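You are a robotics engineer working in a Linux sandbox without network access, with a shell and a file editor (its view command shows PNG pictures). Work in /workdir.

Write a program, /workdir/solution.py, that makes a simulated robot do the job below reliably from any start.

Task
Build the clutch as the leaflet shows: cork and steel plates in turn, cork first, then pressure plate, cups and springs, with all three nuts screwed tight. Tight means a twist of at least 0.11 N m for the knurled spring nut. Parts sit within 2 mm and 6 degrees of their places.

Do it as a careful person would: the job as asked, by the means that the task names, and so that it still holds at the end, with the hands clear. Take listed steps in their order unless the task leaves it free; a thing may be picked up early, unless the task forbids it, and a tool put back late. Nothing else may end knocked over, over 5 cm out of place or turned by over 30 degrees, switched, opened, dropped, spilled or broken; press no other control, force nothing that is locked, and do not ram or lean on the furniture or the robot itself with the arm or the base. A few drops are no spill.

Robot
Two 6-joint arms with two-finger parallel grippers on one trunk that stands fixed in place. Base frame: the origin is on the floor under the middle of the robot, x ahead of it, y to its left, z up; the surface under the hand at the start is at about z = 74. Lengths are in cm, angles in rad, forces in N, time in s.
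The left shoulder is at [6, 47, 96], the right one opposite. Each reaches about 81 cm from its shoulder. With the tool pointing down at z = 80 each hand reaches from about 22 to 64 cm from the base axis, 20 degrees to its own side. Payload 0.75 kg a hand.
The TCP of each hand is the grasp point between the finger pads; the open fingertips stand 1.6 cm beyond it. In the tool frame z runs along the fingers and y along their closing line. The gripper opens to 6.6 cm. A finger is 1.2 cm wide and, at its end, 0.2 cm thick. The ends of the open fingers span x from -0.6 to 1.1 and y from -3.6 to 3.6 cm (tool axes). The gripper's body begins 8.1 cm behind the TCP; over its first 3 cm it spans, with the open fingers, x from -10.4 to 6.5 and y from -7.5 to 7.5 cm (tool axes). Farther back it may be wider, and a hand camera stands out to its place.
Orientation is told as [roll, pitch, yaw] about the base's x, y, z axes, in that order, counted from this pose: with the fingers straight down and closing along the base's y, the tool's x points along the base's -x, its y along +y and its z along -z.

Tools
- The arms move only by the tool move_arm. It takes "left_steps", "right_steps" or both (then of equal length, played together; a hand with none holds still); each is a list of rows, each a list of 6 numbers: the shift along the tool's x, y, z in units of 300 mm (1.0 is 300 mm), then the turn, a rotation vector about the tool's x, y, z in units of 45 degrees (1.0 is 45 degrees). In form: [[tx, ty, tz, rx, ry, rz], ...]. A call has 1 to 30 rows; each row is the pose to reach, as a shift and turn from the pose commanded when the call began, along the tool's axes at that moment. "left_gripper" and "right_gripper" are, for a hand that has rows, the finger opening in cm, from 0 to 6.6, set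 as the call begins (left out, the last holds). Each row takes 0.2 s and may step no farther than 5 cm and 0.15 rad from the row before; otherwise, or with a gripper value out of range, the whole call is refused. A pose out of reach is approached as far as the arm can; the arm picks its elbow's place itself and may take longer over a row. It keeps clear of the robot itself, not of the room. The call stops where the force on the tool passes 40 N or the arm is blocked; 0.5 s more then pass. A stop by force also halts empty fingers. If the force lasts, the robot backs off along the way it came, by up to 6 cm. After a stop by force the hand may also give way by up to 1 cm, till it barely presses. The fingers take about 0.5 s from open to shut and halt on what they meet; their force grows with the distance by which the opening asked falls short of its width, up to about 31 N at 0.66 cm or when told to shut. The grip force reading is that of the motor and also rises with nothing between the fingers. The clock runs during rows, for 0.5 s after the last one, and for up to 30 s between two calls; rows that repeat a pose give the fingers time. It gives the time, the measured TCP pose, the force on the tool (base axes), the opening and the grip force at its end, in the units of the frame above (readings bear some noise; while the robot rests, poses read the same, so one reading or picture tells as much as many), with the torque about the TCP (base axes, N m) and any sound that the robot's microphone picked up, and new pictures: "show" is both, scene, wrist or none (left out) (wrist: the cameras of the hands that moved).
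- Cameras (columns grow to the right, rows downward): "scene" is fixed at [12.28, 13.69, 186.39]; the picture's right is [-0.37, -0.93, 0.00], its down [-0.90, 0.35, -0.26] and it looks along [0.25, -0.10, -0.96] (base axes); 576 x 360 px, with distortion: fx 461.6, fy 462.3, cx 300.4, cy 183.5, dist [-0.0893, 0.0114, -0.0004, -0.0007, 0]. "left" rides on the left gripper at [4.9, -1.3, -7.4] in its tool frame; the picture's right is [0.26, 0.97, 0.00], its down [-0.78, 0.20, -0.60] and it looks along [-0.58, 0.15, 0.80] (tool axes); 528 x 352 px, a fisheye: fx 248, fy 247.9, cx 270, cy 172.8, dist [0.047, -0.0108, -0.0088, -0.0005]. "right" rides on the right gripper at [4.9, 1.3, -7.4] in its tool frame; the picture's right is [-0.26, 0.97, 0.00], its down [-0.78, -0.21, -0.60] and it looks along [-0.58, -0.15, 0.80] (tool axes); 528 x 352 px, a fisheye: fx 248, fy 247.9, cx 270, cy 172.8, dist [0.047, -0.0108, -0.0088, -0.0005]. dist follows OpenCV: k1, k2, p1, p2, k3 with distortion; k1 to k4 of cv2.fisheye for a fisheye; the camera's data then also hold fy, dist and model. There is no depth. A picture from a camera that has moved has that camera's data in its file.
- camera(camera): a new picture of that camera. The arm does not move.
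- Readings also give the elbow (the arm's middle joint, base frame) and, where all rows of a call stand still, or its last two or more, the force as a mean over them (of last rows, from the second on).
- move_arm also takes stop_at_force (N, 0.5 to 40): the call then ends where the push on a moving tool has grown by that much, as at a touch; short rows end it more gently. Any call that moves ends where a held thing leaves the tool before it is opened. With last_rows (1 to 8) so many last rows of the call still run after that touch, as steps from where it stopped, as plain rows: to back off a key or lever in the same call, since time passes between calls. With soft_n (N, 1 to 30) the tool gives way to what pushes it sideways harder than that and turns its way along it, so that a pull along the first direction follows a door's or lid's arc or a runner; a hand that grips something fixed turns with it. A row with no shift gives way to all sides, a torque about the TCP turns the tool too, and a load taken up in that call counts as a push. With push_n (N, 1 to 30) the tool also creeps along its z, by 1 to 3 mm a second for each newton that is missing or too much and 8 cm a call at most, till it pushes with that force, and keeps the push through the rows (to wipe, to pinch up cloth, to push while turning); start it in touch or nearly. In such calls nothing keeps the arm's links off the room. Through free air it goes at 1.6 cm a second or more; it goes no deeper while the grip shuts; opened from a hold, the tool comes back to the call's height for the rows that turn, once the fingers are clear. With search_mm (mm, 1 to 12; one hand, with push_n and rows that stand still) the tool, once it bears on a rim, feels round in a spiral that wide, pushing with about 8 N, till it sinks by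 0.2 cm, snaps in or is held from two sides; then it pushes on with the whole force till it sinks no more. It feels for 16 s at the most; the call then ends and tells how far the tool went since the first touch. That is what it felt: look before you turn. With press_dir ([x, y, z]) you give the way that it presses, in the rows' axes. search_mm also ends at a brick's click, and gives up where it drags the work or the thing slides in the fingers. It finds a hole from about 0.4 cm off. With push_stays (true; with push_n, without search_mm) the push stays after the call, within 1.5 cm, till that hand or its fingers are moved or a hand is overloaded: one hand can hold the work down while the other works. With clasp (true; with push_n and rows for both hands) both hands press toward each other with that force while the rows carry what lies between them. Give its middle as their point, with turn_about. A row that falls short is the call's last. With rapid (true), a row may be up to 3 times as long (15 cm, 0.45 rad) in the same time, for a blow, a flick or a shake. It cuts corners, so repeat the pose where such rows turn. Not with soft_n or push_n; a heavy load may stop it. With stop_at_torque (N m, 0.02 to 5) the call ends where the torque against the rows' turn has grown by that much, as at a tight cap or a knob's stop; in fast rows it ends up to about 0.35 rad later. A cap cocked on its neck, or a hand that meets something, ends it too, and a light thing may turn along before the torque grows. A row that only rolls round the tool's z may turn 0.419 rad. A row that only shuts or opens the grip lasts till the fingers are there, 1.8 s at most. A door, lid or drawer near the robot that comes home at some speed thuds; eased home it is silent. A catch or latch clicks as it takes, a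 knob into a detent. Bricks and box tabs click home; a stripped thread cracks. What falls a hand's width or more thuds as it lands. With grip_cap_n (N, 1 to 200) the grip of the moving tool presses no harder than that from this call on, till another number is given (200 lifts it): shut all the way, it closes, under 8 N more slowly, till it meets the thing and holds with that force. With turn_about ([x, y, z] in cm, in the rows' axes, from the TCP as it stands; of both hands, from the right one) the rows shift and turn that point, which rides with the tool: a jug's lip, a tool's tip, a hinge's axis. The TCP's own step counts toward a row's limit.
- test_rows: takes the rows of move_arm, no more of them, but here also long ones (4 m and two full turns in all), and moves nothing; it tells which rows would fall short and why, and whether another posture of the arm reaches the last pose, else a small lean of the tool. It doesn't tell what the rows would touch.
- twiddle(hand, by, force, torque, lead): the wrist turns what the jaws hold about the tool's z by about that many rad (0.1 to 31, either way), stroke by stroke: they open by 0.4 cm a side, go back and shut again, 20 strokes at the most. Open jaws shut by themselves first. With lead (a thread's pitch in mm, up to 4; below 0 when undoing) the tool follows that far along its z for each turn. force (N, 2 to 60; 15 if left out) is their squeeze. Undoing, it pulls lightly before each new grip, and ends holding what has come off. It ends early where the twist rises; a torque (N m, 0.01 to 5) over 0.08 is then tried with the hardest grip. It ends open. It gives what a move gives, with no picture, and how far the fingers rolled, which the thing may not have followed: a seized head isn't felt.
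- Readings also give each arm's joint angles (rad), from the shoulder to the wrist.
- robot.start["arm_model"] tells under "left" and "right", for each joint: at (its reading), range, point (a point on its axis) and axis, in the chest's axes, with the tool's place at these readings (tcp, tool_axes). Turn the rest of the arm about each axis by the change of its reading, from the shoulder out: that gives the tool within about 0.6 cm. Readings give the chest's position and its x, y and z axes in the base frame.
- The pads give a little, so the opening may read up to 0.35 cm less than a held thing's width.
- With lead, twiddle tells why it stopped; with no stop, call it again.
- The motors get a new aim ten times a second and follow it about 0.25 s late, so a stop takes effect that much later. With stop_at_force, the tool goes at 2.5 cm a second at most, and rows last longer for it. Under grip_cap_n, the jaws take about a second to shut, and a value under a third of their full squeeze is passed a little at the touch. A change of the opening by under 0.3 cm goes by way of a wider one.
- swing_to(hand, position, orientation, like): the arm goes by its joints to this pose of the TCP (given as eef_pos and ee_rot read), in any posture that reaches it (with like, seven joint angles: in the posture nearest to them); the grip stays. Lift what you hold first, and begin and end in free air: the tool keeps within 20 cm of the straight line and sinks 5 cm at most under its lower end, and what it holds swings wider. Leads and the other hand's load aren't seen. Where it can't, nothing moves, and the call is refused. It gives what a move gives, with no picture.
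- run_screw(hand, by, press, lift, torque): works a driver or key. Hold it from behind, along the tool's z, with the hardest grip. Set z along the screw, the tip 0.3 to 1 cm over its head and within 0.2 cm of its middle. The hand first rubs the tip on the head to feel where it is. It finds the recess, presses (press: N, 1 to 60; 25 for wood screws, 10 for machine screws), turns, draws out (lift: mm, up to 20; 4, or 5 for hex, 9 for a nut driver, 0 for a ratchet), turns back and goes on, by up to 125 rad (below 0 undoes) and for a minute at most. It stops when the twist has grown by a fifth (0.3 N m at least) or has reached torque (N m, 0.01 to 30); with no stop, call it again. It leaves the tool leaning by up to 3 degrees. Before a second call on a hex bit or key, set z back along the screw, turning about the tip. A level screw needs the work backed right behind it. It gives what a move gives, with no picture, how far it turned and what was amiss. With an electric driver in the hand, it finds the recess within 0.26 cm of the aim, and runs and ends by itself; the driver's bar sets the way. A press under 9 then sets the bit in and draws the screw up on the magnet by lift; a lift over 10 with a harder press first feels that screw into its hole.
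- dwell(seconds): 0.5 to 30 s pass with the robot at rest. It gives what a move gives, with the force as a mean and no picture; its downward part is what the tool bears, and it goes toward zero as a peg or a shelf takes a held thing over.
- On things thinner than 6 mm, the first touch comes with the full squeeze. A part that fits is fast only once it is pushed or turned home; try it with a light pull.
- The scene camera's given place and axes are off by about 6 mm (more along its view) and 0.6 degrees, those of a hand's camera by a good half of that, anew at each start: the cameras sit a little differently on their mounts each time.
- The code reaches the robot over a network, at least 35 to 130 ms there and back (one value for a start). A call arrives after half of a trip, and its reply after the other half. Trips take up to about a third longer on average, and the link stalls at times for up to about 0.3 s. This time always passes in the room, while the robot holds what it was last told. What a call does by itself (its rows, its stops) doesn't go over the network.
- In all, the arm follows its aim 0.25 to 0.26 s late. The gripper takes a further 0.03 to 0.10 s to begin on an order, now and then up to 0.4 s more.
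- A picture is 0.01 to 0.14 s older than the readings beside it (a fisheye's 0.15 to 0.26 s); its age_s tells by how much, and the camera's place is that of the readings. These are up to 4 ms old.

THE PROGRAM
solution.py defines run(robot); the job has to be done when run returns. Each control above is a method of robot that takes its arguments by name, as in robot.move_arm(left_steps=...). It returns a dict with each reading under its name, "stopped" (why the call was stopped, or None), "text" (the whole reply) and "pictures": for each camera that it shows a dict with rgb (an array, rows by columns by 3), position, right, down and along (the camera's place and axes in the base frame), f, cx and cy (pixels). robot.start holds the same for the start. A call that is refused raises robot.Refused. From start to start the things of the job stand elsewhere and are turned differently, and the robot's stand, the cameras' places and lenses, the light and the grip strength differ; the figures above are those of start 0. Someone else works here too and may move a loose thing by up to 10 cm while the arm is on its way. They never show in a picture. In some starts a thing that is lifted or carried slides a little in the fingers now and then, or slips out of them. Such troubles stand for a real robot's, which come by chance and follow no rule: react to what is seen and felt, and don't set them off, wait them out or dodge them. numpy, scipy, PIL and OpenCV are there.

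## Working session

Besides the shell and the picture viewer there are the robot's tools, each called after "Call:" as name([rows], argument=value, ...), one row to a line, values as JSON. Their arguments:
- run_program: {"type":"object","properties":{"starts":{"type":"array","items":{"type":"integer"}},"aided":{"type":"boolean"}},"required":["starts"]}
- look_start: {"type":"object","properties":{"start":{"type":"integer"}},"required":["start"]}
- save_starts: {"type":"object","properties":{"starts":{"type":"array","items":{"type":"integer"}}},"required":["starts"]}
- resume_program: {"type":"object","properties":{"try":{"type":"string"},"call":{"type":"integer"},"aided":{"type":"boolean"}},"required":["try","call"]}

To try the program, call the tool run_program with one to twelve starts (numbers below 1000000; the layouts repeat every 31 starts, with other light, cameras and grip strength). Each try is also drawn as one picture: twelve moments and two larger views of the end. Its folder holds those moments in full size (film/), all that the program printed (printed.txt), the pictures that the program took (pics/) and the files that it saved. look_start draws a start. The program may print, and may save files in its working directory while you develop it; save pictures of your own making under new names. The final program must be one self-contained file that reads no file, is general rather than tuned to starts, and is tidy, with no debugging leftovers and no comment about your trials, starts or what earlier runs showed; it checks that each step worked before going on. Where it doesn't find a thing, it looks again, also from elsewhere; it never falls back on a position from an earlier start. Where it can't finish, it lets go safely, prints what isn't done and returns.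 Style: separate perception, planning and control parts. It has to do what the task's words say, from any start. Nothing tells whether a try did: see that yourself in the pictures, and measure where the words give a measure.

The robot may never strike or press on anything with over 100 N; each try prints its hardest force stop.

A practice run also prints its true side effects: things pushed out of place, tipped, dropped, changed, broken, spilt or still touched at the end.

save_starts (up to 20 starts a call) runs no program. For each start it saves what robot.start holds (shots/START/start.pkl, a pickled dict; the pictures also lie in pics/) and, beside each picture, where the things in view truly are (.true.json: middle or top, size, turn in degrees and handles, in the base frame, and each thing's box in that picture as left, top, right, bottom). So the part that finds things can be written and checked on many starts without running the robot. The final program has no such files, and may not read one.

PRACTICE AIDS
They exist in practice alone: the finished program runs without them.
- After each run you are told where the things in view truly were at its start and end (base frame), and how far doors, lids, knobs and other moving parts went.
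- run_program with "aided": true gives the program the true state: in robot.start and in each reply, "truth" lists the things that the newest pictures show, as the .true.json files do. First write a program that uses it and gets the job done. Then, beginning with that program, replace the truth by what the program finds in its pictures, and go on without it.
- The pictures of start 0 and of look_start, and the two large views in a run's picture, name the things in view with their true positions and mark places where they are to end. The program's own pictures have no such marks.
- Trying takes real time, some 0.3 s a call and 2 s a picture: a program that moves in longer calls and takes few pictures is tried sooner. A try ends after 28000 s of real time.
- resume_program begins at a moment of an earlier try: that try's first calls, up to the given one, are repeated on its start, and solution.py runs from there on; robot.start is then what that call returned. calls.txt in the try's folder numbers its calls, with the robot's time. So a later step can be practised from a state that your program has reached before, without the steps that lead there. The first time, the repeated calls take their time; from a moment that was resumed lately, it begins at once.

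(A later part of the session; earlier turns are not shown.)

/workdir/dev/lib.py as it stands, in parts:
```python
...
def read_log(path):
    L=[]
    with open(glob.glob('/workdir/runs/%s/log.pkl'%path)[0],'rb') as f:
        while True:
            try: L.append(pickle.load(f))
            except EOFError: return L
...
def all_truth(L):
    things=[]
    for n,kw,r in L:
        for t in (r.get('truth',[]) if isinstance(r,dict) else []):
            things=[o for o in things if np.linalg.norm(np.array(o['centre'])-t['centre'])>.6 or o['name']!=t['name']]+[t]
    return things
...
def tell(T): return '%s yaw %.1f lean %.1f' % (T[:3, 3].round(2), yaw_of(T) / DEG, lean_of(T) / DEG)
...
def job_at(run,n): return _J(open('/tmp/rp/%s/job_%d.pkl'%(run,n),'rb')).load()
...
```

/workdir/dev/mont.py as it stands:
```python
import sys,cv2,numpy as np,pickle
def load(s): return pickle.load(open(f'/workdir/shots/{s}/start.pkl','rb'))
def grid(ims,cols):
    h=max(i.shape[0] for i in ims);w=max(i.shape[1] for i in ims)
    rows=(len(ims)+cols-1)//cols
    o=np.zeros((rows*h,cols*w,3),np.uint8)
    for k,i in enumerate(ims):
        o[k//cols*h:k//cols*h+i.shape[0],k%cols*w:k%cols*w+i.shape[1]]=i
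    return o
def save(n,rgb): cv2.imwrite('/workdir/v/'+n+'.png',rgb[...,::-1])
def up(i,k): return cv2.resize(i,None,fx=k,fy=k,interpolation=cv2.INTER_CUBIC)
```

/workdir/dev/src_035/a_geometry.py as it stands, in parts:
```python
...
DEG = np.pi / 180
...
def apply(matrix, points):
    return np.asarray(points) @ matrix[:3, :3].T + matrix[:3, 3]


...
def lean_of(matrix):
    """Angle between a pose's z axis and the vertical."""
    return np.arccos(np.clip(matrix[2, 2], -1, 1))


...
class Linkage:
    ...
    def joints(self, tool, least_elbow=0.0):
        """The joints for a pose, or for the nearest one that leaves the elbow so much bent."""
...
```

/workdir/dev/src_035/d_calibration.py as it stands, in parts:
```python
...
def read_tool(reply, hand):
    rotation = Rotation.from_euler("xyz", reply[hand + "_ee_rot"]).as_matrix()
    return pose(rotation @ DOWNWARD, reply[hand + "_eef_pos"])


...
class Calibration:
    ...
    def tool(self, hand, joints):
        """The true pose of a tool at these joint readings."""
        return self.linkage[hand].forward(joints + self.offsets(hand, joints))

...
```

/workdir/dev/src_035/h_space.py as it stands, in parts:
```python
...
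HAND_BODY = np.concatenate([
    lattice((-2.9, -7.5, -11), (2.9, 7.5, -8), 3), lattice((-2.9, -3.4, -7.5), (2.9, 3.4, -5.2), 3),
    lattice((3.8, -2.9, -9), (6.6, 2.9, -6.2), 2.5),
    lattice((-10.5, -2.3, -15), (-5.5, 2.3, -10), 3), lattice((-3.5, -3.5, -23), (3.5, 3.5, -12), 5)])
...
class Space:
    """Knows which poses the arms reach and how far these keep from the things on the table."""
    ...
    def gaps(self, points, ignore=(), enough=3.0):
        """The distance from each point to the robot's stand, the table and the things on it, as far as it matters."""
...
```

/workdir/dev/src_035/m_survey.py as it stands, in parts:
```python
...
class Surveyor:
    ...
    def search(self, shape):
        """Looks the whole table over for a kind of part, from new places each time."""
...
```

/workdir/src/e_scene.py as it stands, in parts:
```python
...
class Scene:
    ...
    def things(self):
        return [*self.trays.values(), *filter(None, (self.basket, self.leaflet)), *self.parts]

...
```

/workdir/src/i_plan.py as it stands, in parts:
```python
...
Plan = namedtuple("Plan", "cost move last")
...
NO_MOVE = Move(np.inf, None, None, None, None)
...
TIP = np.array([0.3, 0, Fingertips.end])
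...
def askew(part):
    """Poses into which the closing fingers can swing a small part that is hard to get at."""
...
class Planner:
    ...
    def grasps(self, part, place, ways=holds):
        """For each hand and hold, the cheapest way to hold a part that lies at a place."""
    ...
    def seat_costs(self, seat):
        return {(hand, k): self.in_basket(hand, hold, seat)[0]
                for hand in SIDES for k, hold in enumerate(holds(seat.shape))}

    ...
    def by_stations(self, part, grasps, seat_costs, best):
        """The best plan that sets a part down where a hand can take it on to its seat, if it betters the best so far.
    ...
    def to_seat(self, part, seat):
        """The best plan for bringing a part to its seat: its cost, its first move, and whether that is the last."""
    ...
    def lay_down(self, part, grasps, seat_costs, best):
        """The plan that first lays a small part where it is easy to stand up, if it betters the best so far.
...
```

```bash
cd /workdir/dev && (time python3 rp.py 037_start456 337) 2>&1 | tail -4; cat > w5.py <<'E'
from lib import *
L=read_log('037_start456');J=job_at('037_start456',337);sc=J.scene;cal=sc.calibration
for t in sc.things(): print(t.shape.name if hasattr(t.shape,'name') else t.shape,tell(t.pose))
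print([ (t['name'],t['centre'],t.get('size'),t.get('turn_deg'),t.get('tilt')) for t in all_truth(L[:340]) if 'leaf' in t['name'] or 'board' in t['name'] or 'tray' in t['name']])
for k in range(335,345):
    r=L[k][2];q=cal.linkage['left'].joints(read_tool(r,'left'));T=cal.tool('left',q)
    P=apply(T,HAND_BODY);g=J.worker.space.gaps(P);i=g.argmin()
    print(k,apply(T,TIP),'x',T[:3,0],'z',T[:3,2],r['left_contact_force'],r['left_wrist_torque'],'gap %.2f'%g[i],HAND_BODY[i],P[i])
ims=[L[k][2]['pictures']['left']['rgb'] for k in (335,336,345) if 'left' in L[k][2].get('pictures',{})]
save(grid([up(i,2) for i in ims],2))
E
python3 w5.py
```

```text
real	1m8.740s
user	1m8.171s
sys	0m0.354s
tray [48.25 46.29 74.  ] yaw -2.1 lean 0.0
tray [ 45.05 -17.29  74.  ] yaw -0.2 lean 0.0
clutch basket [37.58 13.41 74.16] yaw -9.2 lean 0.2
leaflet [66.36 15.25 74.  ] yaw 1.7 lean 0.0
nut [53.12 17.74 74.91] yaw -0.0 lean 0.1
nut [50.27 15.4  74.9 ] yaw 0.0 lean 0.1
spring [60.45  2.26 74.67] yaw 12.7 lean 90.1
[]
335 [59.55  2.19 78.52] x [0.83 0.25 0.5 ] z [ 0.55 -0.15 -0.82] [-2.9, 3.1, 1.5] [-0.03, 0.06, 0.04] gap 3.00 [ -2.9  -7.5 -11. ] [49.03 10.46 85.31]
336 [59.63  2.23 77.16] x [0.81 0.27 0.52] z [ 0.57 -0.13 -0.81] [-7.4, 6.8, 2.9] [-0.03, 0.0, -0.03] gap 3.00 [ -2.9  -7.5 -11. ] [48.74 10.18 83.77]
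337 [60.25  1.35 78.54] x [0.78 0.36 0.51] z [ 0.59 -0.17 -0.79] [-15.2, 15.9, 7.2] [0.04, -0.04, -0.02] gap 3.00 [ -2.9  -7.5 -11. ] [48.8   9.2  84.25]
338 [59.67  1.93 78.05] x [0.8  0.35 0.49] z [ 0.56 -0.14 -0.82] [-12.1, 12.1, 5.8] [-0.05, -0.03, -0.02] gap 3.00 [ -2.9  -7.5 -11. ] [48.44  9.55 84.44]
339 [59.95  1.57 77.54] x [0.79 0.35 0.5 ] z [ 0.58 -0.16 -0.8 ] [-11.8, 12.2, 9.1] [0.06, 0.05, 0.0] gap 3.00 [ -2.9  -7.5 -11. ] [48.61  9.39 83.5 ]
340 [59.17  2.37 75.83] x [0.81 0.34 0.49] z [ 0.55 -0.13 -0.82] [-0.5, -0.1, 2.2] [-0.01, -0.02, -0.01] gap 3.00 [ -2.9  -7.5 -11. ] [48.03  9.97 82.41]
341 [59.4   2.09 75.62] x [0.8  0.35 0.49] z [ 0.57 -0.15 -0.81] [0.8, -0.8, 1.8] [0.03, 0.09, -0.02] gap 3.00 [ -2.9  -7.5 -11. ] [48.12  9.79 81.86]
342 [59.77  1.87 76.15] x [0.79 0.36 0.5 ] z [ 0.58 -0.16 -0.8 ] [-14.6, 14.3, 7.9] [-0.03, -0.01, -0.05] gap 3.00 [ -2.9  -7.5 -11. ] [48.33  9.57 82.08]
343 [59.81  1.92 76.29] x [0.78 0.36 0.5 ] z [ 0.59 -0.16 -0.8 ] [-9.3, 9.3, 3.9] [0.01, -0.05, -0.02] gap 3.00 [ -2.9  -7.5 -11. ] [48.34  9.6  82.19]
344 [59.85  1.78 76.28] x [0.78 0.37 0.5 ] z [ 0.59 -0.16 -0.79] [-1.4, 0.9, 2.9] [0.06, 0.04, -0.05] gap 3.00 [ -2.9  -7.5 -11. ] [48.39  9.55 82.09]Traceback (most recent call last):
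  File "/workdir/dev/w5.py", line 10, in <module>
    save(grid([up(i,2) for i in ims],2))
    ~~~~^^^^^^^^^^^^^^^^^^^^^^^^^^^^^^^^
TypeError: save() missing 1 required positional argument: 'rgb'
```

```bash
cd /workdir && cat > dev/w4.py <<'E'
import pickle,numpy as np
np.set_printoptions(suppress=True,linewidth=200,precision=3)
R=pickle.load(open('/tmp/q2.pkl','rb'))
runs=sorted({(r[0],r[2]) for r in R})
for run,h in runs:
    X=[r for r in R if r[0]==run and r[2]==h and r[3][1]>1.33]
    if not X: continue
    b=max(X,key=lambda r:r[3][1]);f=max(X,key=lambda r:np.linalg.norm(r[4]))
    print(run,int(run.split('start')[1])%31,h,len(X),b[1],b[3],b[4],b[7],'| F',f[1],f[3][:3],f[4])
E
python3 dev/w4.py; ls runs/037_start456/film
```

```text
034_start379 7 left 8 330 [-0.479  1.364  0.562 -0.426  0.587  0.566] [ 1.8 -0.7 -0.3] [32.65, 33.3, 102.24] | F 329 [-0.479  1.363  0.565] [-7.2  3.3  1.7]
034_start379 7 right 14 193 [ 0.211  1.429  0.326  0.543  1.452 -1.637] [-1.9 -0.5  0. ] [35.57, -40.69, 100.2] | F 388 [0.534 1.393 0.556] [-6.5 -2.9  2.4]
034_start388 16 left 7 403 [-0.625  1.377  0.484  0.094  0.671 -0.181] [ 4.7 -3.2 -0.5] [30.29, 29.36, 101.78] | F 771 [-0.779  1.343  0.471] [-6.1  6.   0.9]
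034_start392 20 right 4 270 [ 0.682  1.361  0.481  0.059  0.783 -0.14 ] [ 2.6  2.5 -0.7] [29.13, -28.19, 102.13] | F 269 [0.682 1.36  0.482] [-4.6 -2.7  0.5]
034_start393 21 left 9 657 [-0.624  1.399  0.546  0.701  0.719  2.02 ] [ 3.5 -0.8  1.2] [30.34, 29.73, 101.11] | F 650 [-0.624  1.348  0.591] [-5.8  3.9  2.4]
034_start393 21 right 3 177 [ 0.457  1.34   0.512  0.555  1.217 -1.48 ] [-4.8 -1.8  1.3] [32.72, -33.69, 103.16] | F 177 [0.457 1.34  0.512] [-4.8 -1.8  1.3]
034_start394 22 left 17 353 [-0.776  1.362  0.515  0.395  0.716  1.885] [-5.2  5.   3.4] [27.47, 26.02, 102.36] | F 368 [-0.745  1.354  0.47 ] [-17.7  17.1   8.7]
034_start394 22 right 7 385 [ 0.79   1.42   0.461 -0.598  0.756  1.026] [0.2 0.2 3.6] [27.28, -25.45, 101.03] | F 384 [0.789 1.411 0.479] [-5.2 -6.5  3.5]
034_start396 24 left 4 351 [-0.798  1.414  0.496  0.056  0.365  0.078] [-4.1  2.6  0.2] [27.41, 25.16, 100.93] | F 350 [-0.798  1.414  0.502] [-6.2  6.2  2.1]
034_start397 25 left 8 724 [-0.678  1.37   0.486  0.432  0.961 -0.802] [-1.1  2.7 -0.1] [29.23, 28.07, 102.15] | F 722 [-0.68   1.367  0.491] [-13.3  10.2   8.5]
034_start398 26 right 5 658 [ 0.641  1.369  0.484 -0.068  0.819  0.19 ] [-6.6 -4.3  2.2] [29.75, -29.17, 102.22] | F 656 [0.641 1.346 0.487] [-7.1 -5.   0.8]
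034_start399 27 left 2 255 [-1.034  1.342  0.482  0.905  1.16   1.532] [-4.   7.9  2.2] [21.05, 21.29, 103.04] | F 255 [-1.034  1.342  0.482] [-4.   7.9  2.2]
034_start402 30 right 1 689 [0.808 1.336 0.459 0.716 0.691 2.211] [-4.4 -2.2  2.8] [26.36, -25.6, 103.12] | F 689 [0.808 1.336 0.459] [-4.4 -2.2  2.8]
037_start417 14 left 6 78 [-0.963  1.345  0.487 -0.208  0.831  0.454] [-3.8  6.7  5.1] [22.85, 22.56, 103.03] | F 78 [-0.963  1.345  0.487] [-3.8  6.7  5.1]
037_start425 22 left 34 396 [-0.753  1.367  0.537  0.368  0.66  -1.177] [-10.2   6.9  21.2] [27.98, 26.3, 101.88] | F 396 [-0.753  1.367  0.537] [-10.2   6.9  21.2]
037_start427 24 left 6 360 [-0.799  1.412  0.518  0.067  0.318  0.066] [-3.3  3.1  1.4] [27.01, 25.08, 100.96] | F 357 [-0.8    1.385  0.522] [-6.   4.8  1.5]
037_start428 25 left 5 642 [-0.665  1.338  0.559  0.423  0.875 -0.841] [-2.4  2.6  0.2] [29.37, 28.74, 102.98] | F 640 [-0.669  1.334  0.565] [-10.3   8.5   9.6]
037_start429 26 right 7 616 [ 0.641  1.37   0.473 -0.054  0.819  0.176] [-4.8 -3.8  0.6] [30.11, -29.22, 102.09] | F 616 [0.641 1.37  0.473] [-4.8 -3.8  0.6]
037_start430 27 left 2 1178 [-0.863  1.34   0.343  0.513  1.005 -0.976] [-0.9  1.6  1.4] [25.07, 24.32, 102.99] | F 1179 [-0.866  1.331  0.358] [ 2.3 -1.9 -1.8]
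037_start432 29 left 41 122 [-1.142  1.438  0.296  0.327  1.251 -1.274] [ 2.4 -5.3  1.6] [18.49, 19.51, 99.82] | F 291 [-1.103  1.378  0.395] [-2.9  6.7 10.5]
037_start433 30 left 13 57 [-1.022  1.388  0.392 -0.216  0.88   0.397] [-0.8  4.  -0.5] [21.53, 21.12, 101.67] | F 52 [-1.021  1.354  0.405] [-4.8  8.7  1.3]
037_start436 2 right 6 675 [0.634 1.405 0.426 0.24  0.909 2.573] [-1.7 -1.4 -0.4] [30.3, -29.24, 100.89] | F 670 [0.637 1.367 0.435] [-6.  -5.2  1.2]
037_start448 14 left 11 80 [-0.96   1.351  0.474 -0.214  0.836  0.455] [-2.3  2.7  0.4] [22.98, 22.49, 102.67] | F 75 [-0.963  1.347  0.484] [-7.6  8.7  4.4]
037_start456 22 left 72 341 [-0.765  1.364  0.522  0.332  0.686  1.875] [ 0.8 -0.8  1.8] [27.62, 26.46, 102.41] | F 374 [-0.748  1.348  0.46 ] [-20.7  20.5  10.4]
00_0s.png
01_41s.png
02_80s.png
03_125s.png
04_177s.png
05_254s.png
06_327s.png
07_458s.png
08_633s.png
09_793s.png
10_935s.png
11_1090s.png
```

View /workdir/runs/037_start456/film.png

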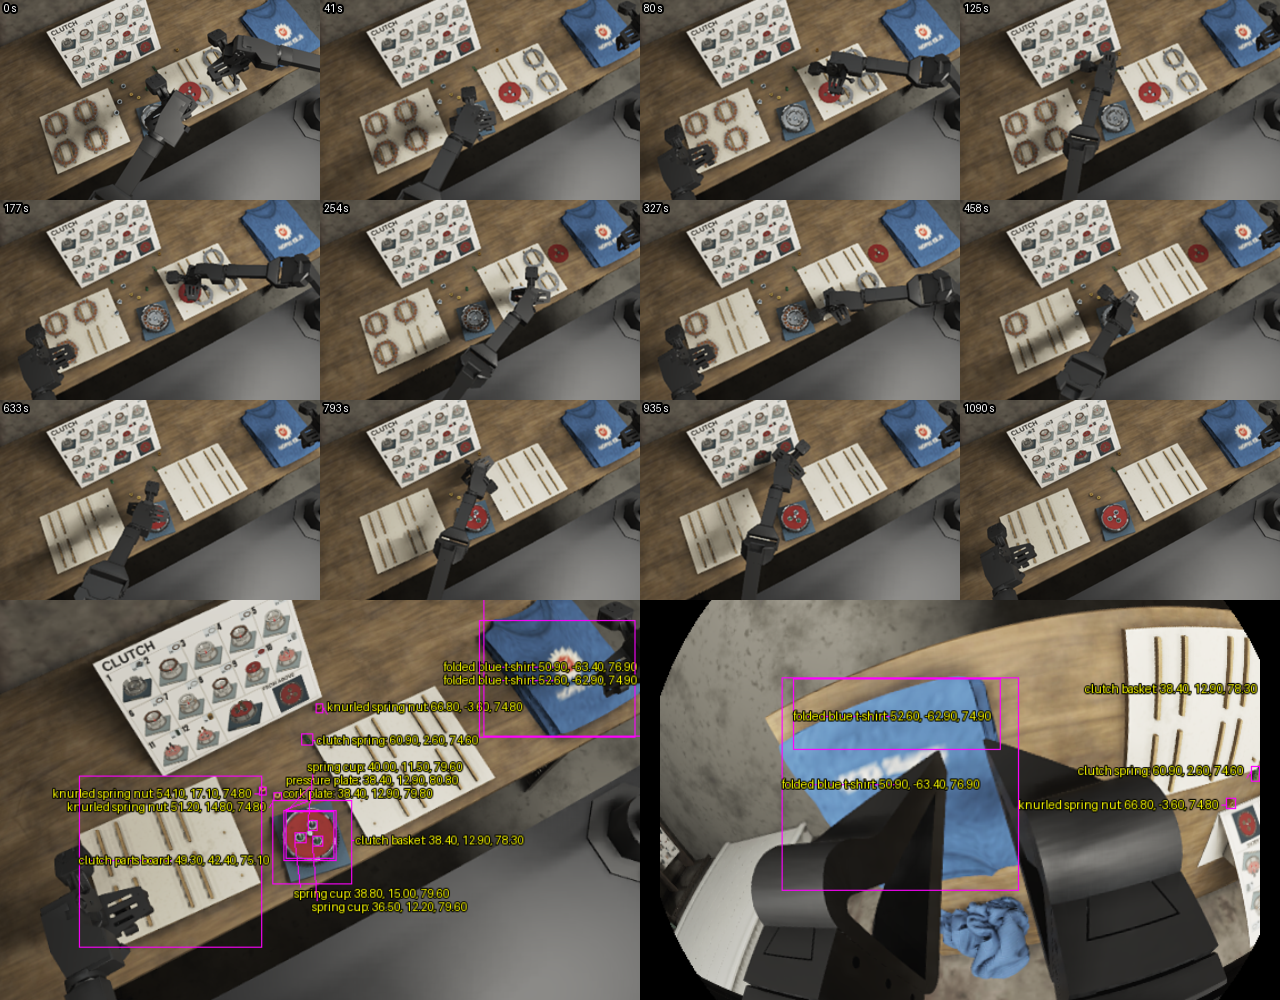

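```bash
cd /workdir/dev && sed -n 175,212p ../src/i_plan.py; cat > w5.py <<'E'
from lib import *
import time
L=read_log('037_start456');J=job_at('037_start456',337);sc=J.scene;cal=sc.calibration
part=[p for p in sc.parts if p.shape.name=='spring'][0];seat=J.open_seats[0]
for hi in (1.412,1.35,1.33,1.3):
    Space.HIGH[1]=hi;t=time.time()
    G=J.planner.grasps(part,part.pose);print(hi,[(h,round(m.hold.lean/DEG),round(m.cost,1)) for (h,k),m in G.items()])
    p=J.planner.to_seat(part,seat);m=p.move
    if m.hand:
        T=m.grasp@m.hold.tool;print('  ',round(p.cost,2),m.hand,m.hold.lean/DEG,m.hold.width,'hand lean %.0f'%(180-lean_of(T)/DEG),cal.joints(m.hand,T),apply(T,m.hold.pinch),tell(m.place),'%.1fs'%(time.time()-t))
for k in range(334,345):
    r=L[k][2];print(k,r['left_joint angles'],r['left_elbow'],r['left_contact_force'])
ims=[L[k][2]['pictures']['left']['rgb'] for k in (335,336) if 'left' in L[k][2].get('pictures',{})]
import cv2
ims=[up(i,2) for i in ims]+[cv2.resize(cv2.imread('/workdir/runs/037_start456/film/%s.png'%n)[:,:,::-1],(1056,704)) for n in('09_793s','10_935s')]
save('/workdir/v/a.png',cv2.resize(grid(ims,2),None,fx=.7,fy=.7,interpolation=cv2.INTER_AREA))
E
python3 w5.py
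```

```text
        """The cost of bringing a part to its seat, and the seat in the part's best turn there."""
        basket, fingers = self.scene.basket, finger_points(hold.width + seat.shape.let_go)

        def room_cost(tool):
            gaps = basket.shape.close_distance(apply(inverse(basket.pose) @ tool, fingers), seat.stud)
            cost = self.body_cost(tool) + crowding(gaps, 0.25)
            if isinstance(seat.shape, Nut):
                cost += self.space.strain(hand, raised(swivelled(tool, hold.pinch, self.FIRST_TURN), 1))
            return cost

        over = inverse(seat.pose) @ self.release(seat, hold)
        places = [seat.pose @ turn for turn in turns(seat.shape) if turn[2, 2] > 0]
        cost, k = self.cheapest(hand, [basket.pose @ place @ over @ hold.tool for place in places], room_cost)
        cost += abs(hold.lean) * (2 if isinstance(seat.shape, Plate) else 1)
        cost += self.SIDELONG * (abs(hold.lean) > 50 * DEG)
        return cost, None if k is None else seat._replace(pose=places[k])

    def hold_cost(self, hand, hold):
        """Rings are best seen on the side away from the camera; a level hand is the most exact."""
        return 0.3 * (inverse(hold.tool)[1, 3] * SIDES[hand] < -1) + 0.3 * abs(hold.lean)

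    def grasps(self, part, place, ways=holds):
        """For each hand and hold, the cheapest way to hold a part that lies at a place."""
        options = {}
        for hand, (k, hold) in itertools.product(SIDES, enumerate(ways(part.shape))):
            cost, turned = self.on_table(hand, hold, part, place)
            if np.isfinite(cost):
                options[hand, k] = Move(cost + self.hold_cost(hand, hold), hand, hold, turned, None)
        return options

    def direct(self, grasps, seat_costs):
        return min((move._replace(cost=move.cost + seat_costs[key]) for key, move in grasps.items()),
                   key=first, default=NO_MOVE)

    def seat_costs(self, seat):
        return {(hand, k): self.in_basket(hand, hold, seat)[0]
                for hand in SIDES for k, hold in enumerate(holds(seat.shape))}

1.412 [('left', -75, np.float64(7.7)), ('left', 66, np.float64(8.1)), ('left', 75, np.float64(7.8))]
   10.52 left 66.0 1.24 hand lean 38 [-0.69  1.3   0.7   0.01  0.42  2.09] [59.42  2.02 74.67] [58.51 32.27 76.9 ] yaw 60.0 lean 0.0 1.6s
1.35 [('left', 66, np.float64(8.2))]
   10.67 left 66.0 1.24 hand lean 38 [-0.69  1.3   0.7   0.01  0.42  2.09] [59.42  2.02 74.67] [58.51 32.27 76.9 ] yaw 60.0 lean 0.0 1.5s
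1.33 [('left', 66, np.float64(8.2))]
   10.73 left 66.0 1.24 hand lean 38 [-0.69  1.3   0.7   0.01  0.42  2.09] [59.42  2.02 74.67] [58.51 32.27 76.9 ] yaw 60.0 lean 0.0 1.8s
1.3 []
   17.4 left -48.0 1.24 hand lean 44 [-0.74  1.29  0.79  0.53  0.35 -1.16] [59.41  2.39 74.67] [49.51 32.45 76.02] yaw -18.5 lean 90.0 2.0s
334 [0.838, 0.297, 0.0, 1.787, 0.084, 0.771, 0.105] [15.7, 36.37, 122.9] [0.3, -0.5, -1.9]
335 [0.756, 1.126, 0.0, 0.693, -0.271, 0.754, -2.047] [27.66, 26.77, 103.47] [-2.9, 3.1, 1.5]
336 [0.764, 1.155, 0.0, 0.686, -0.323, 0.742, -1.977] [27.36, 26.37, 102.35] [-7.4, 6.8, 2.9]
337 [0.764, 1.152, 0.0, 0.665, -0.325, 0.714, -1.895] [27.38, 26.42, 102.77] [-15.2, 15.9, 7.2]
338 [0.764, 1.152, 0.0, 0.661, -0.3, 0.761, -1.923] [27.38, 26.42, 102.77] [-12.1, 12.1, 5.8]
339 [0.764, 1.161, 0.0, 0.675, -0.323, 0.712, -1.899] [27.76, 26.35, 102.54] [-11.8, 12.2, 9.1]
340 [0.764, 1.164, 0.0, 0.71, -0.318, 0.719, -1.904] [27.44, 26.01, 102.22] [-0.5, -0.1, 2.2]
341 [0.764, 1.166, 0.0, 0.721, -0.333, 0.684, -1.876] [27.62, 26.46, 102.41] [0.8, -0.8, 1.8]
342 [0.764, 1.164, 0.0, 0.717, -0.347, 0.672, -1.855] [27.34, 26.52, 102.56] [-14.6, 14.3, 7.9]
343 [0.764, 1.162, 0.0, 0.717, -0.353, 0.674, -1.852] [27.38, 26.26, 102.19] [-9.3, 9.3, 3.9]
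344 [0.764, 1.164, 0.0, 0.716, -0.353, 0.667, -1.85] [27.6, 26.21, 102.5] [-1.4, 0.9, 2.9]
```

View /workdir/v/a.png

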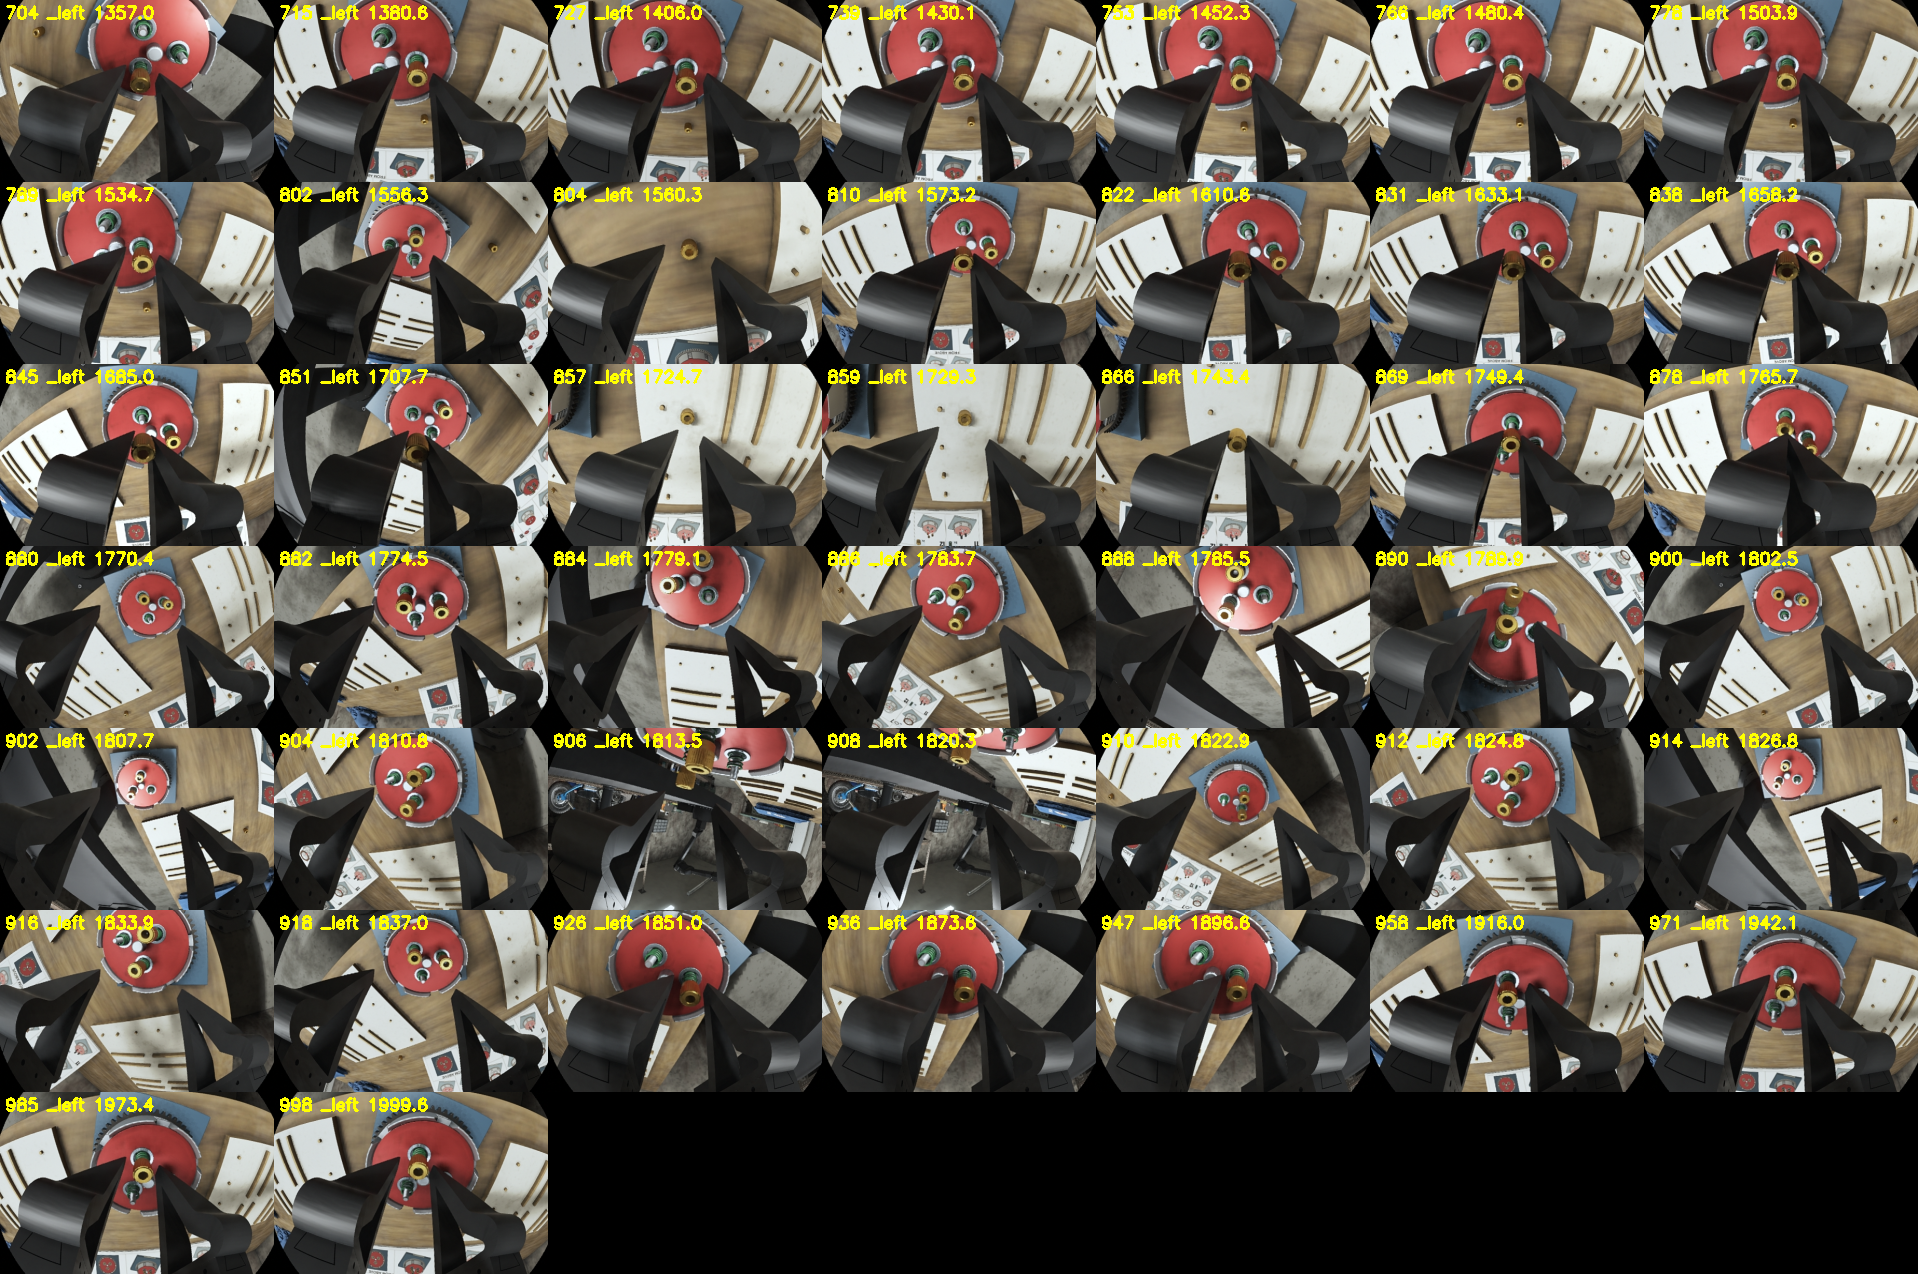

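```bash
cd /workdir/dev && cat mont.py; sed -i "s#save('/workdir/v/a.png'#save('a'#" w5.py; python3 w5.py >/dev/null; ls -la ../v | tail -5
```

```text
import sys,cv2,numpy as np,pickle
def load(s): return pickle.load(open(f'/workdir/shots/{s}/start.pkl','rb'))
def grid(ims,cols):
    h=max(i.shape[0] for i in ims);w=max(i.shape[1] for i in ims)
    rows=(len(ims)+cols-1)//cols
    o=np.zeros((rows*h,cols*w,3),np.uint8)
    for k,i in enumerate(ims):
        o[k//cols*h:k//cols*h+i.shape[0],k%cols*w:k%cols*w+i.shape[1]]=i
    return o
def save(n,rgb): cv2.imwrite('/workdir/v/'+n+'.png',rgb[...,::-1])
def up(i,k): return cv2.resize(i,None,fx=k,fy=k,interpolation=cv2.INTER_CUBIC)
drwxr-xr-x  2 agent agent    4096 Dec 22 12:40 .
drwxr-xr-x 11 agent agent    4096 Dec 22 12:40 ..
-rw-r--r--  1 agent agent 1652668 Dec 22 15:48 a.png
-rw-r--r--  1 agent agent 2437567 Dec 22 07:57 b.png
-rw-r--r--  1 agent agent 2048962 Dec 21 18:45 c.png
```

View /workdir/v/a.png

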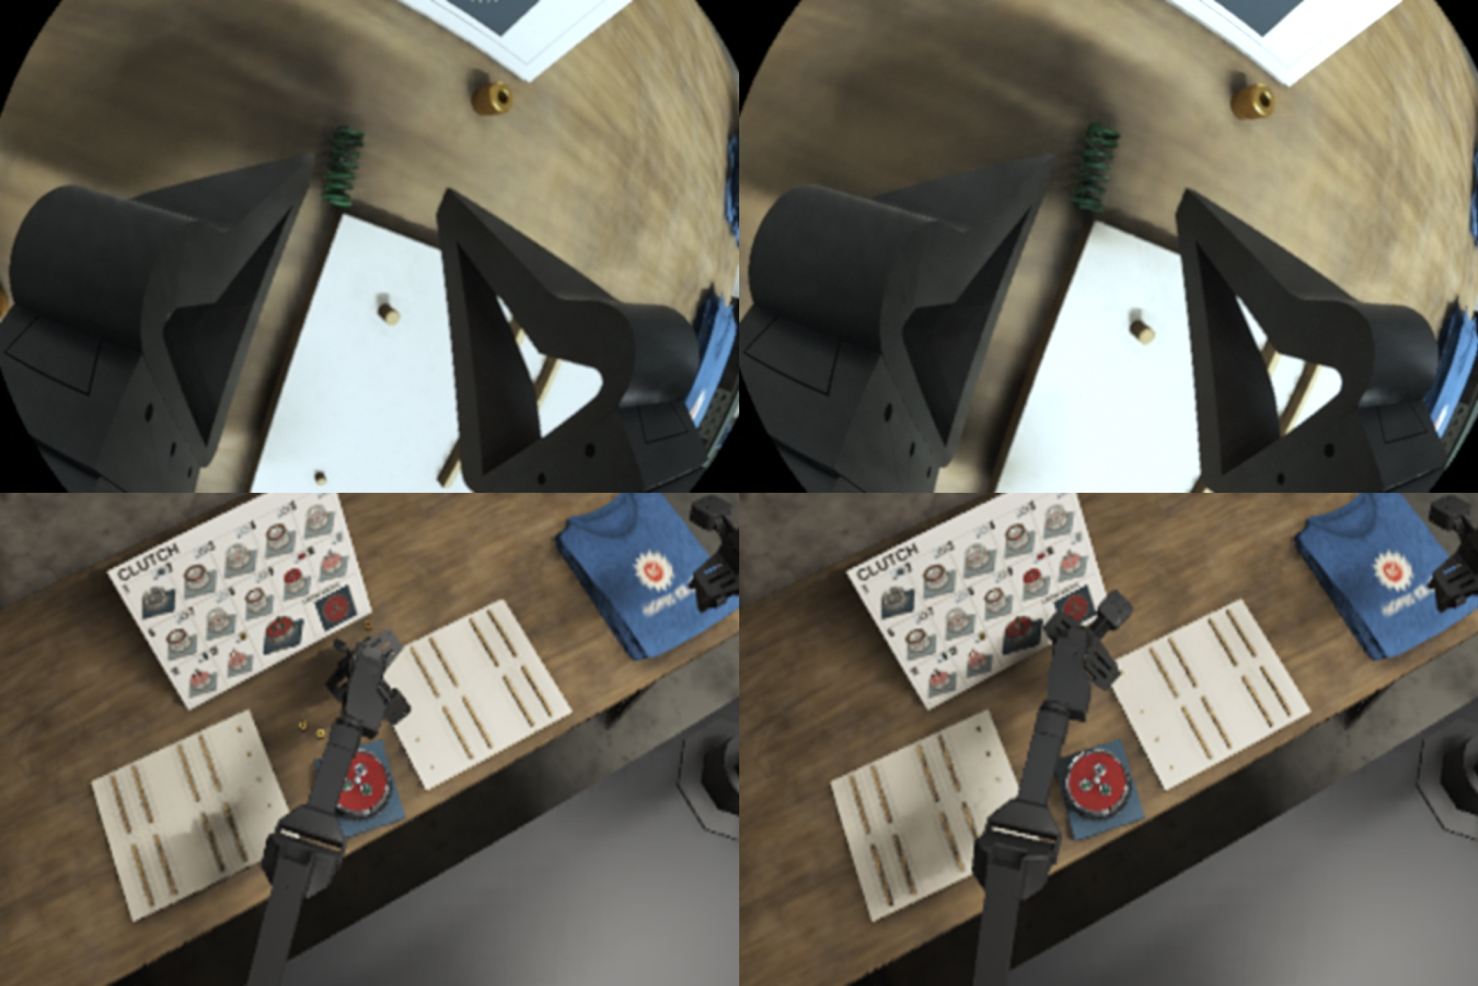

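```bash
cd /workdir/dev && cat p1.py; cat > w5.py <<'E'
from lib import *
import time
L=read_log('037_start456');J=job_at('037_start456',337);sc=J.scene;cal=sc.calibration;P=J.planner
part=[p for p in sc.parts if p.shape.name=='spring'][0];seat=J.open_seats[0]
G=P.grasps(part,part.pose,odd_holds)
for (h,k),m in G.items():
    T=m.grasp@m.hold.tool;print(h,k,round(m.cost,2),m.hold.width,'hand lean %.0f'%(180-lean_of(T)/DEG),cal.joints(m.hand,T),apply(T,m.hold.pinch))
t=time.time();p=P.lay_down(part,G,P.seat_costs(seat),Plan(99,NO_MOVE,False));print(p.cost,p.move.cost,p.move.hand,tell(p.move.place),time.time()-t)
E
python3 w5.py; sed -n 1,60p ../src/d_calibration.py
```

```text
from lib import *
from tr import truth
import time
def scene_of(s):
    S=pickle.load(open('/workdir/shots/%d/start.pkl'%s,'rb'));sc=Scene(S);T=truth(s);cal=sc.calibration
    for h in SIDES:
        assert sc.spot_tray(Shot(h,cal.linkage[h].joints(read_tool(S,h)),S[h+'_finger_gap'],S['pictures'][h]))
    C=np.array([t['centre'] for t in T if t['name']=='cork plate']).mean(0);tl=sc.trays['left'].pose
    d=np.r_[C[:2]-tl[:2,3],0]
    for t in sc.trays.values(): t.pose=shifted(t.pose,d)
    for h in SIDES: cal.errors[h][:9]*=0
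    sc.leaflet=Thing(Leaflet(),sc.middle()@flat_pose(18.5,0,0))
    for t in T:
        if 'basket' in t['name']: sc.basket=Thing(Basket(),flat_pose(*t['centre'][:2],TABLE,t['yaw']*DEG));continue
        sh=KIND[t['name']]();z=t['foot_top_z']
        if isinstance(sh,Plate): P=flat_pose(*t['centre'][:2],(z[0]+sh.thick if t['tilt']<3 else t['centre'][2]-.4),(t['yaw']+{CorkPlate:0,SteelPlate:30,PressurePlate:-30}[type(sh)])*DEG)
        elif t['tilt']>45: P=flat_pose(*t['centre'][:2],sc.support(np.array(t['centre'])),t['yaw']*DEG)@sh.rests()[2]
        else: P=flat_pose(*t['centre'])
        sc.parts.append(Thing(sh,P))

    return sc
def sim(s):
    sc=scene_of(s);pl=Planner(sc,Space(sc));out=[];t0=time.process_time()
    for seat in seats(Basket()):
        o=''
        if isinstance(seat.shape,Plate) and os.environ.get('SMALL'):
            sc.parts.remove(of_kind(sc.parts,seat.shape)[0]) if of_kind(sc.parts,seat.shape) else 0;sc.basket.shape.mounted.append(Thing(seat.shape,seat.pose));continue
        for k in range(6):
            known=of_kind(sc.parts,seat.shape)
            if not known: break
            if isinstance(seat.shape,SteelPlate):
                for lid in of_kind(sc.parts,PressurePlate):
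                    if any(lid in sc.lying_on(p) for p in known): m=pl.aside(lid);o+='A(%.1f %s)'%(m.cost,m.place[:3,3].round(0));lid.pose=m.place
            free=[p for p in known if not sc.lying_on(p)]
            if not free:
                lid=sc.lying_on(known[0])[0];m=pl.aside(lid);o+='A(%.1f)'%m.cost
                if m.hand is None: sc.parts.remove(known[0]);break
                lid.pose=m.place;continue
            plan,part=min([(pl.to_seat(p,seat),p) for p in free],key=lambda o:o[0].cost)
            if not np.isfinite(plan.cost) and o.count('D')<3:
                b=pl.in_the_way(part,seat)
                if b: m=pl.aside(b);o+='W(%s %.1f)'%(b.shape.name,m.cost);b.pose=m.place;continue
                d=pl.making_room(part)
                if d is not None:
                    h,T,d=d;sc.basket_dragged=sc.basket_dragged+d;o+='D%s%s%.0f'%(d[:2].round(1),h[0],180-lean_of(T)/DEG);sc.basket.pose=shifted(sc.basket.pose,d);continue
            if not np.isfinite(plan.cost): o+='NONE%s'%part.pose[:3,3].round(0);sc.parts.remove(part);break
            o+='%s%s%.0f:%.1f'%('~' if is_lying(part.pose) else '',plan.move.hand[0],plan.move.hold.lean/DEG,plan.cost)
            if plan.last: sc.parts.remove(part);break
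            o+='>' if plan.move.place[2,3]>76.4 or isinstance(seat.shape,Sleeve) else '_>';part.pose=plan.move.place
        sc.basket.shape.mounted.append(Thing(seat.shape,seat.pose))
        if isinstance(seat.shape,Nut):
            h=pl.nut_hand(seat);o+=' [%s %.0f/%.0f %.1f]'%(h[0],180-lean_of(pl.nut_grip(h,seat))/DEG,180-lean_of(pl.nut_grip(h,seat,.65))/DEG,pl.nut_stroke(h,seat))
        out.append(seat.shape.name.split()[0 if isinstance(seat.shape,Plate) else -1][:2]+' '+o)
    print(s,sc.basket.pose[:2,3],'cpu %.0f'%(time.process_time()-t0),' | '.join(out),flush=True)
if __name__=='__main__':
    for s in sys.argv[1:]: sim(int(s))
# --------------------------------------------------------------------------
# Perception: how far the hands and their cameras truly are from the readings
# --------------------------------------------------------------------------

Sighting = namedtuple("Sighting", "hand joints landmark view covariance")
Shot = namedtuple("Shot", "hand joints gap data")


def read_tool(reply, hand):
    rotation = Rotation.from_euler("xyz", reply[hand + "_ee_rot"]).as_matrix()
    return pose(rotation @ DOWNWARD, reply[hand + "_eef_pos"])


def read_camera(data):
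    rotation = Rotation.from_matrix(np.c_[data["right"], data["down"], data["along"]])
    return pose(rotation.as_matrix(), data["position"])


def swings(axes, points, frame):
    """The steps of a frame, in its own axes, for turns about some axes through points."""
    return np.c_[np.cross(axes, frame[:3, 3] - points) @ frame[:3, :3], axes @ frame[:3, :3]].T


class Calibration:
    """Fits each arm's errors to its sightings of landmarks that stand on the table.

    An arm has six joint offsets, three sags under its weight and six errors of its camera's mount.
    """

    SAGGING = [1, 2, 4]
    SPREADS = np.r_[[3 * DEG] * 6, [0.5 * DEG] * 3, [0.3] * 3, [0.35 * DEG] * 3]
    JOINT_NOISE = 0.0015
    MOST_SIGHTINGS = 90

    def __init__(self, start):
        self.linkage, self.mount, self.errors, self.prior = {}, {}, {}, {}
        self.sightings, self.mount_support = [], dict.fromkeys(SIDES, 0.4)
        for hand, side in SIDES.items():
            self.linkage[hand] = linkage = Linkage(start["arm_model"][hand], np.array(start["chest position"]))
            self.mount[hand] = inverse(read_tool(start, hand)) @ read_camera(start["pictures"][hand])
            self.errors[hand] = np.zeros(15)
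            information = np.diag(self.SPREADS ** -2)
            usual = pose(DOWNWARD, (42, 25 * side, 85))
            tip = swings(*linkage.axes(linkage.joints(usual)), usual)[:3] / 0.7
            information[:6, :6] += tip.T @ tip
            self.prior[hand] = information, np.zeros(15)

    def offsets(self, hand, joints):
        offsets = self.errors[hand][:6].copy()
        offsets[self.SAGGING] += self.errors[hand][6:9] * self.linkage[hand].levers(joints)
        return offsets

    def tool(self, hand, joints):
        """The true pose of a tool at these joint readings."""
        return self.linkage[hand].forward(joints + self.offsets(hand, joints))

    def lens(self, hand):
        """The camera's pose in its tool's frame."""
        return self.mount[hand] @ step_pose(self.errors[hand][9:])
Traceback (most recent call last):
  File "/workdir/dev/w5.py", line 8, in <module>
    t=time.time();p=P.lay_down(part,G,P.seat_costs(seat),Plan(99,NO_MOVE,False));print(p.cost,p.move.cost,p.move.hand,tell(p.move.place),time.time()-t)
                                                                                                                      ~~~~^^^^^^^^^^^^^^
  File "/workdir/dev/lib.py", line 86, in tell
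    def tell(T): return '%s yaw %.1f lean %.1f' % (T[:3, 3].round(2), yaw_of(T) / DEG, lean_of(T) / DEG)
                                                   ~^^^^^^^
TypeError: 'NoneType' object is not subscriptable
```

```bash
cd /workdir/dev && cat > w5.py <<'E'
from lib import *
import time
L=read_log('037_start456');J=job_at('037_start456',337);sc=J.scene;cal=sc.calibration;P=J.planner
part=[p for p in sc.parts if p.shape.name=='spring'][0];seat=J.open_seats[0];SC=P.seat_costs(seat)
for place in askew(part):
  G=P.grasps(part,place,all_holds)
  for (h,k),m in G.items():
    T=m.grasp@m.hold.tool;print(h,k,round(m.cost,2),round(m.hold.lean/DEG),m.hold.width,'hand lean %.0f'%(180-lean_of(T)/DEG),cal.joints(m.hand,T),apply(T,m.hold.pinch))
  t=time.time();p=P.lay_down(part,G,SC,Plan(99,NO_MOVE,False));print('lay',p.cost,p.move.cost,p.move.hand,tell(p.move.place),time.time()-t)
  t=time.time();p=P.by_stations(part,P.grasps(part,place),SC,Plan(99,NO_MOVE,False));print('st',p.cost,p.move.cost,p.move.hand,time.time()-t)
E
python3 w5.py; cat /workdir/runs/03[0-7]_start*/notes.txt | grep -A14 "MOVE" | grep "MOVE\|gap [0-9.]* of\|SETBACK" | python3 -c "
import sys,re,collections
last=None;R=[]
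for l in sys.stdin:
    m=re.search(r'MOVE (.*?) (\S+) (left|right|None) (\S+) (True|False).* lean (\S+)',l)
    if m: last=(m[1],float(m[2]),float(m[6]));continue
    m=re.search(r'gap (\S+) of (\S+)',l)
    if m and last: R.append(last+(abs(float(m[1])-float(m[2])+.12)<.35,));last=None
for small in (0,1):
  for lo,hi in((0,2),(2,4),(4,5),(5,6),(6,7),(7,9),(9,12),(12,99)):
    x=[r[3] for r in R if lo<=r[1]<hi and ('plate' not in r[0])==small];print(small,lo,hi,len(x),sum(x))
"
```

```text
left 3 4.94 -62 1.24 hand lean 31 [-0.68  1.38  0.48 -0.02  0.67 -0.61] [59.41  2.39 74.67]
left 4 4.94 -58 1.24 hand lean 35 [-0.7   1.34  0.6   0.08  0.55 -0.71] [59.41  2.39 74.67]
left 5 5.35 -54 1.24 hand lean 39 [-0.71  1.31  0.69  0.23  0.45 -0.85] [59.41  2.39 74.67]
left 6 6.54 -48 1.24 hand lean 44 [-0.74  1.29  0.79  0.53  0.35 -1.16] [59.41  2.39 74.67]
left 19 6.2 54 1.24 hand lean 39 [-0.72  1.3   0.72  0.25  0.43  2.26] [59.41  2.39 74.67]
left 20 5.6 58 1.24 hand lean 35 [-0.71  1.33  0.64  0.1   0.53  2.41] [59.41  2.39 74.67]
left 21 5.6 62 1.24 hand lean 31 [-0.69  1.36  0.53 -0.01  0.64  2.52] [59.41  2.39 74.67]
left 36 4.59 90 1.24 hand lean 44 [-0.72  1.36  0.65  0.44  0.39  2.09] [61.49  2.12 74.66]
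left 39 5.77 90 1.24 hand lean 37 [-0.71  1.32  0.66  0.16  0.49  2.35] [59.66  2.36 74.67]
left 40 7.97 90 1.24 hand lean 42 [-0.73  1.3   0.76  0.43  0.37  2.08] [59.66  2.36 74.67]
left 45 4.78 90 1.24 hand lean 44 [-0.72  1.36  0.62  0.41  0.41 -1.01] [61.49  2.12 74.66]
left 48 4.75 90 1.24 hand lean 37 [-0.7   1.33  0.62  0.14  0.51 -0.77] [59.66  2.36 74.67]
left 49 5.15 90 1.24 hand lean 42 [-0.73  1.3   0.74  0.4   0.38 -1.03] [59.66  2.36 74.67]
left 50 6.76 90 1.24 hand lean 48 [-0.75  1.29  0.82  0.78  0.32 -1.41] [59.66  2.36 74.67]
lay 11.512357092100045 5.939458598543961 left [49.81 47.44 76.02] yaw 15.6 lean 90.0 1.87678861618042
st 7.040192353781064 5.037349823053011 left 1.397190809249878
left 1 8.01 -75 1.24 hand lean 33 [-0.7   1.39  0.48  0.07  0.65 -1.38] [59.57  1.69 74.67]
left 22 8.56 66 1.24 hand lean 38 [-0.77  1.4   0.49  0.36  0.65  1.47] [59.57  1.69 74.67]
left 23 8.03 75 1.24 hand lean 33 [-0.71  1.39  0.48  0.08  0.64  1.74] [59.57  1.69 74.67]
lay 14.31276130133156 8.739862807775477 left [49.81 47.44 76.02] yaw 15.6 lean 90.0 1.9448461532592773
st 10.941629071323165 8.938914356369281 left 1.678755521774292
0 0 2 383 364
0 2 4 168 160
0 4 5 12 7
0 5 6 2 1
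0 6 7 2 1
0 7 9 3 3
0 9 12 0 0
0 12 99 0 0
1 0 2 410 407
1 2 4 44 41
1 4 5 4 3
1 5 6 5 3
1 6 7 33 32
1 7 9 13 7
1 9 12 8 5
1 12 99 6 3
```

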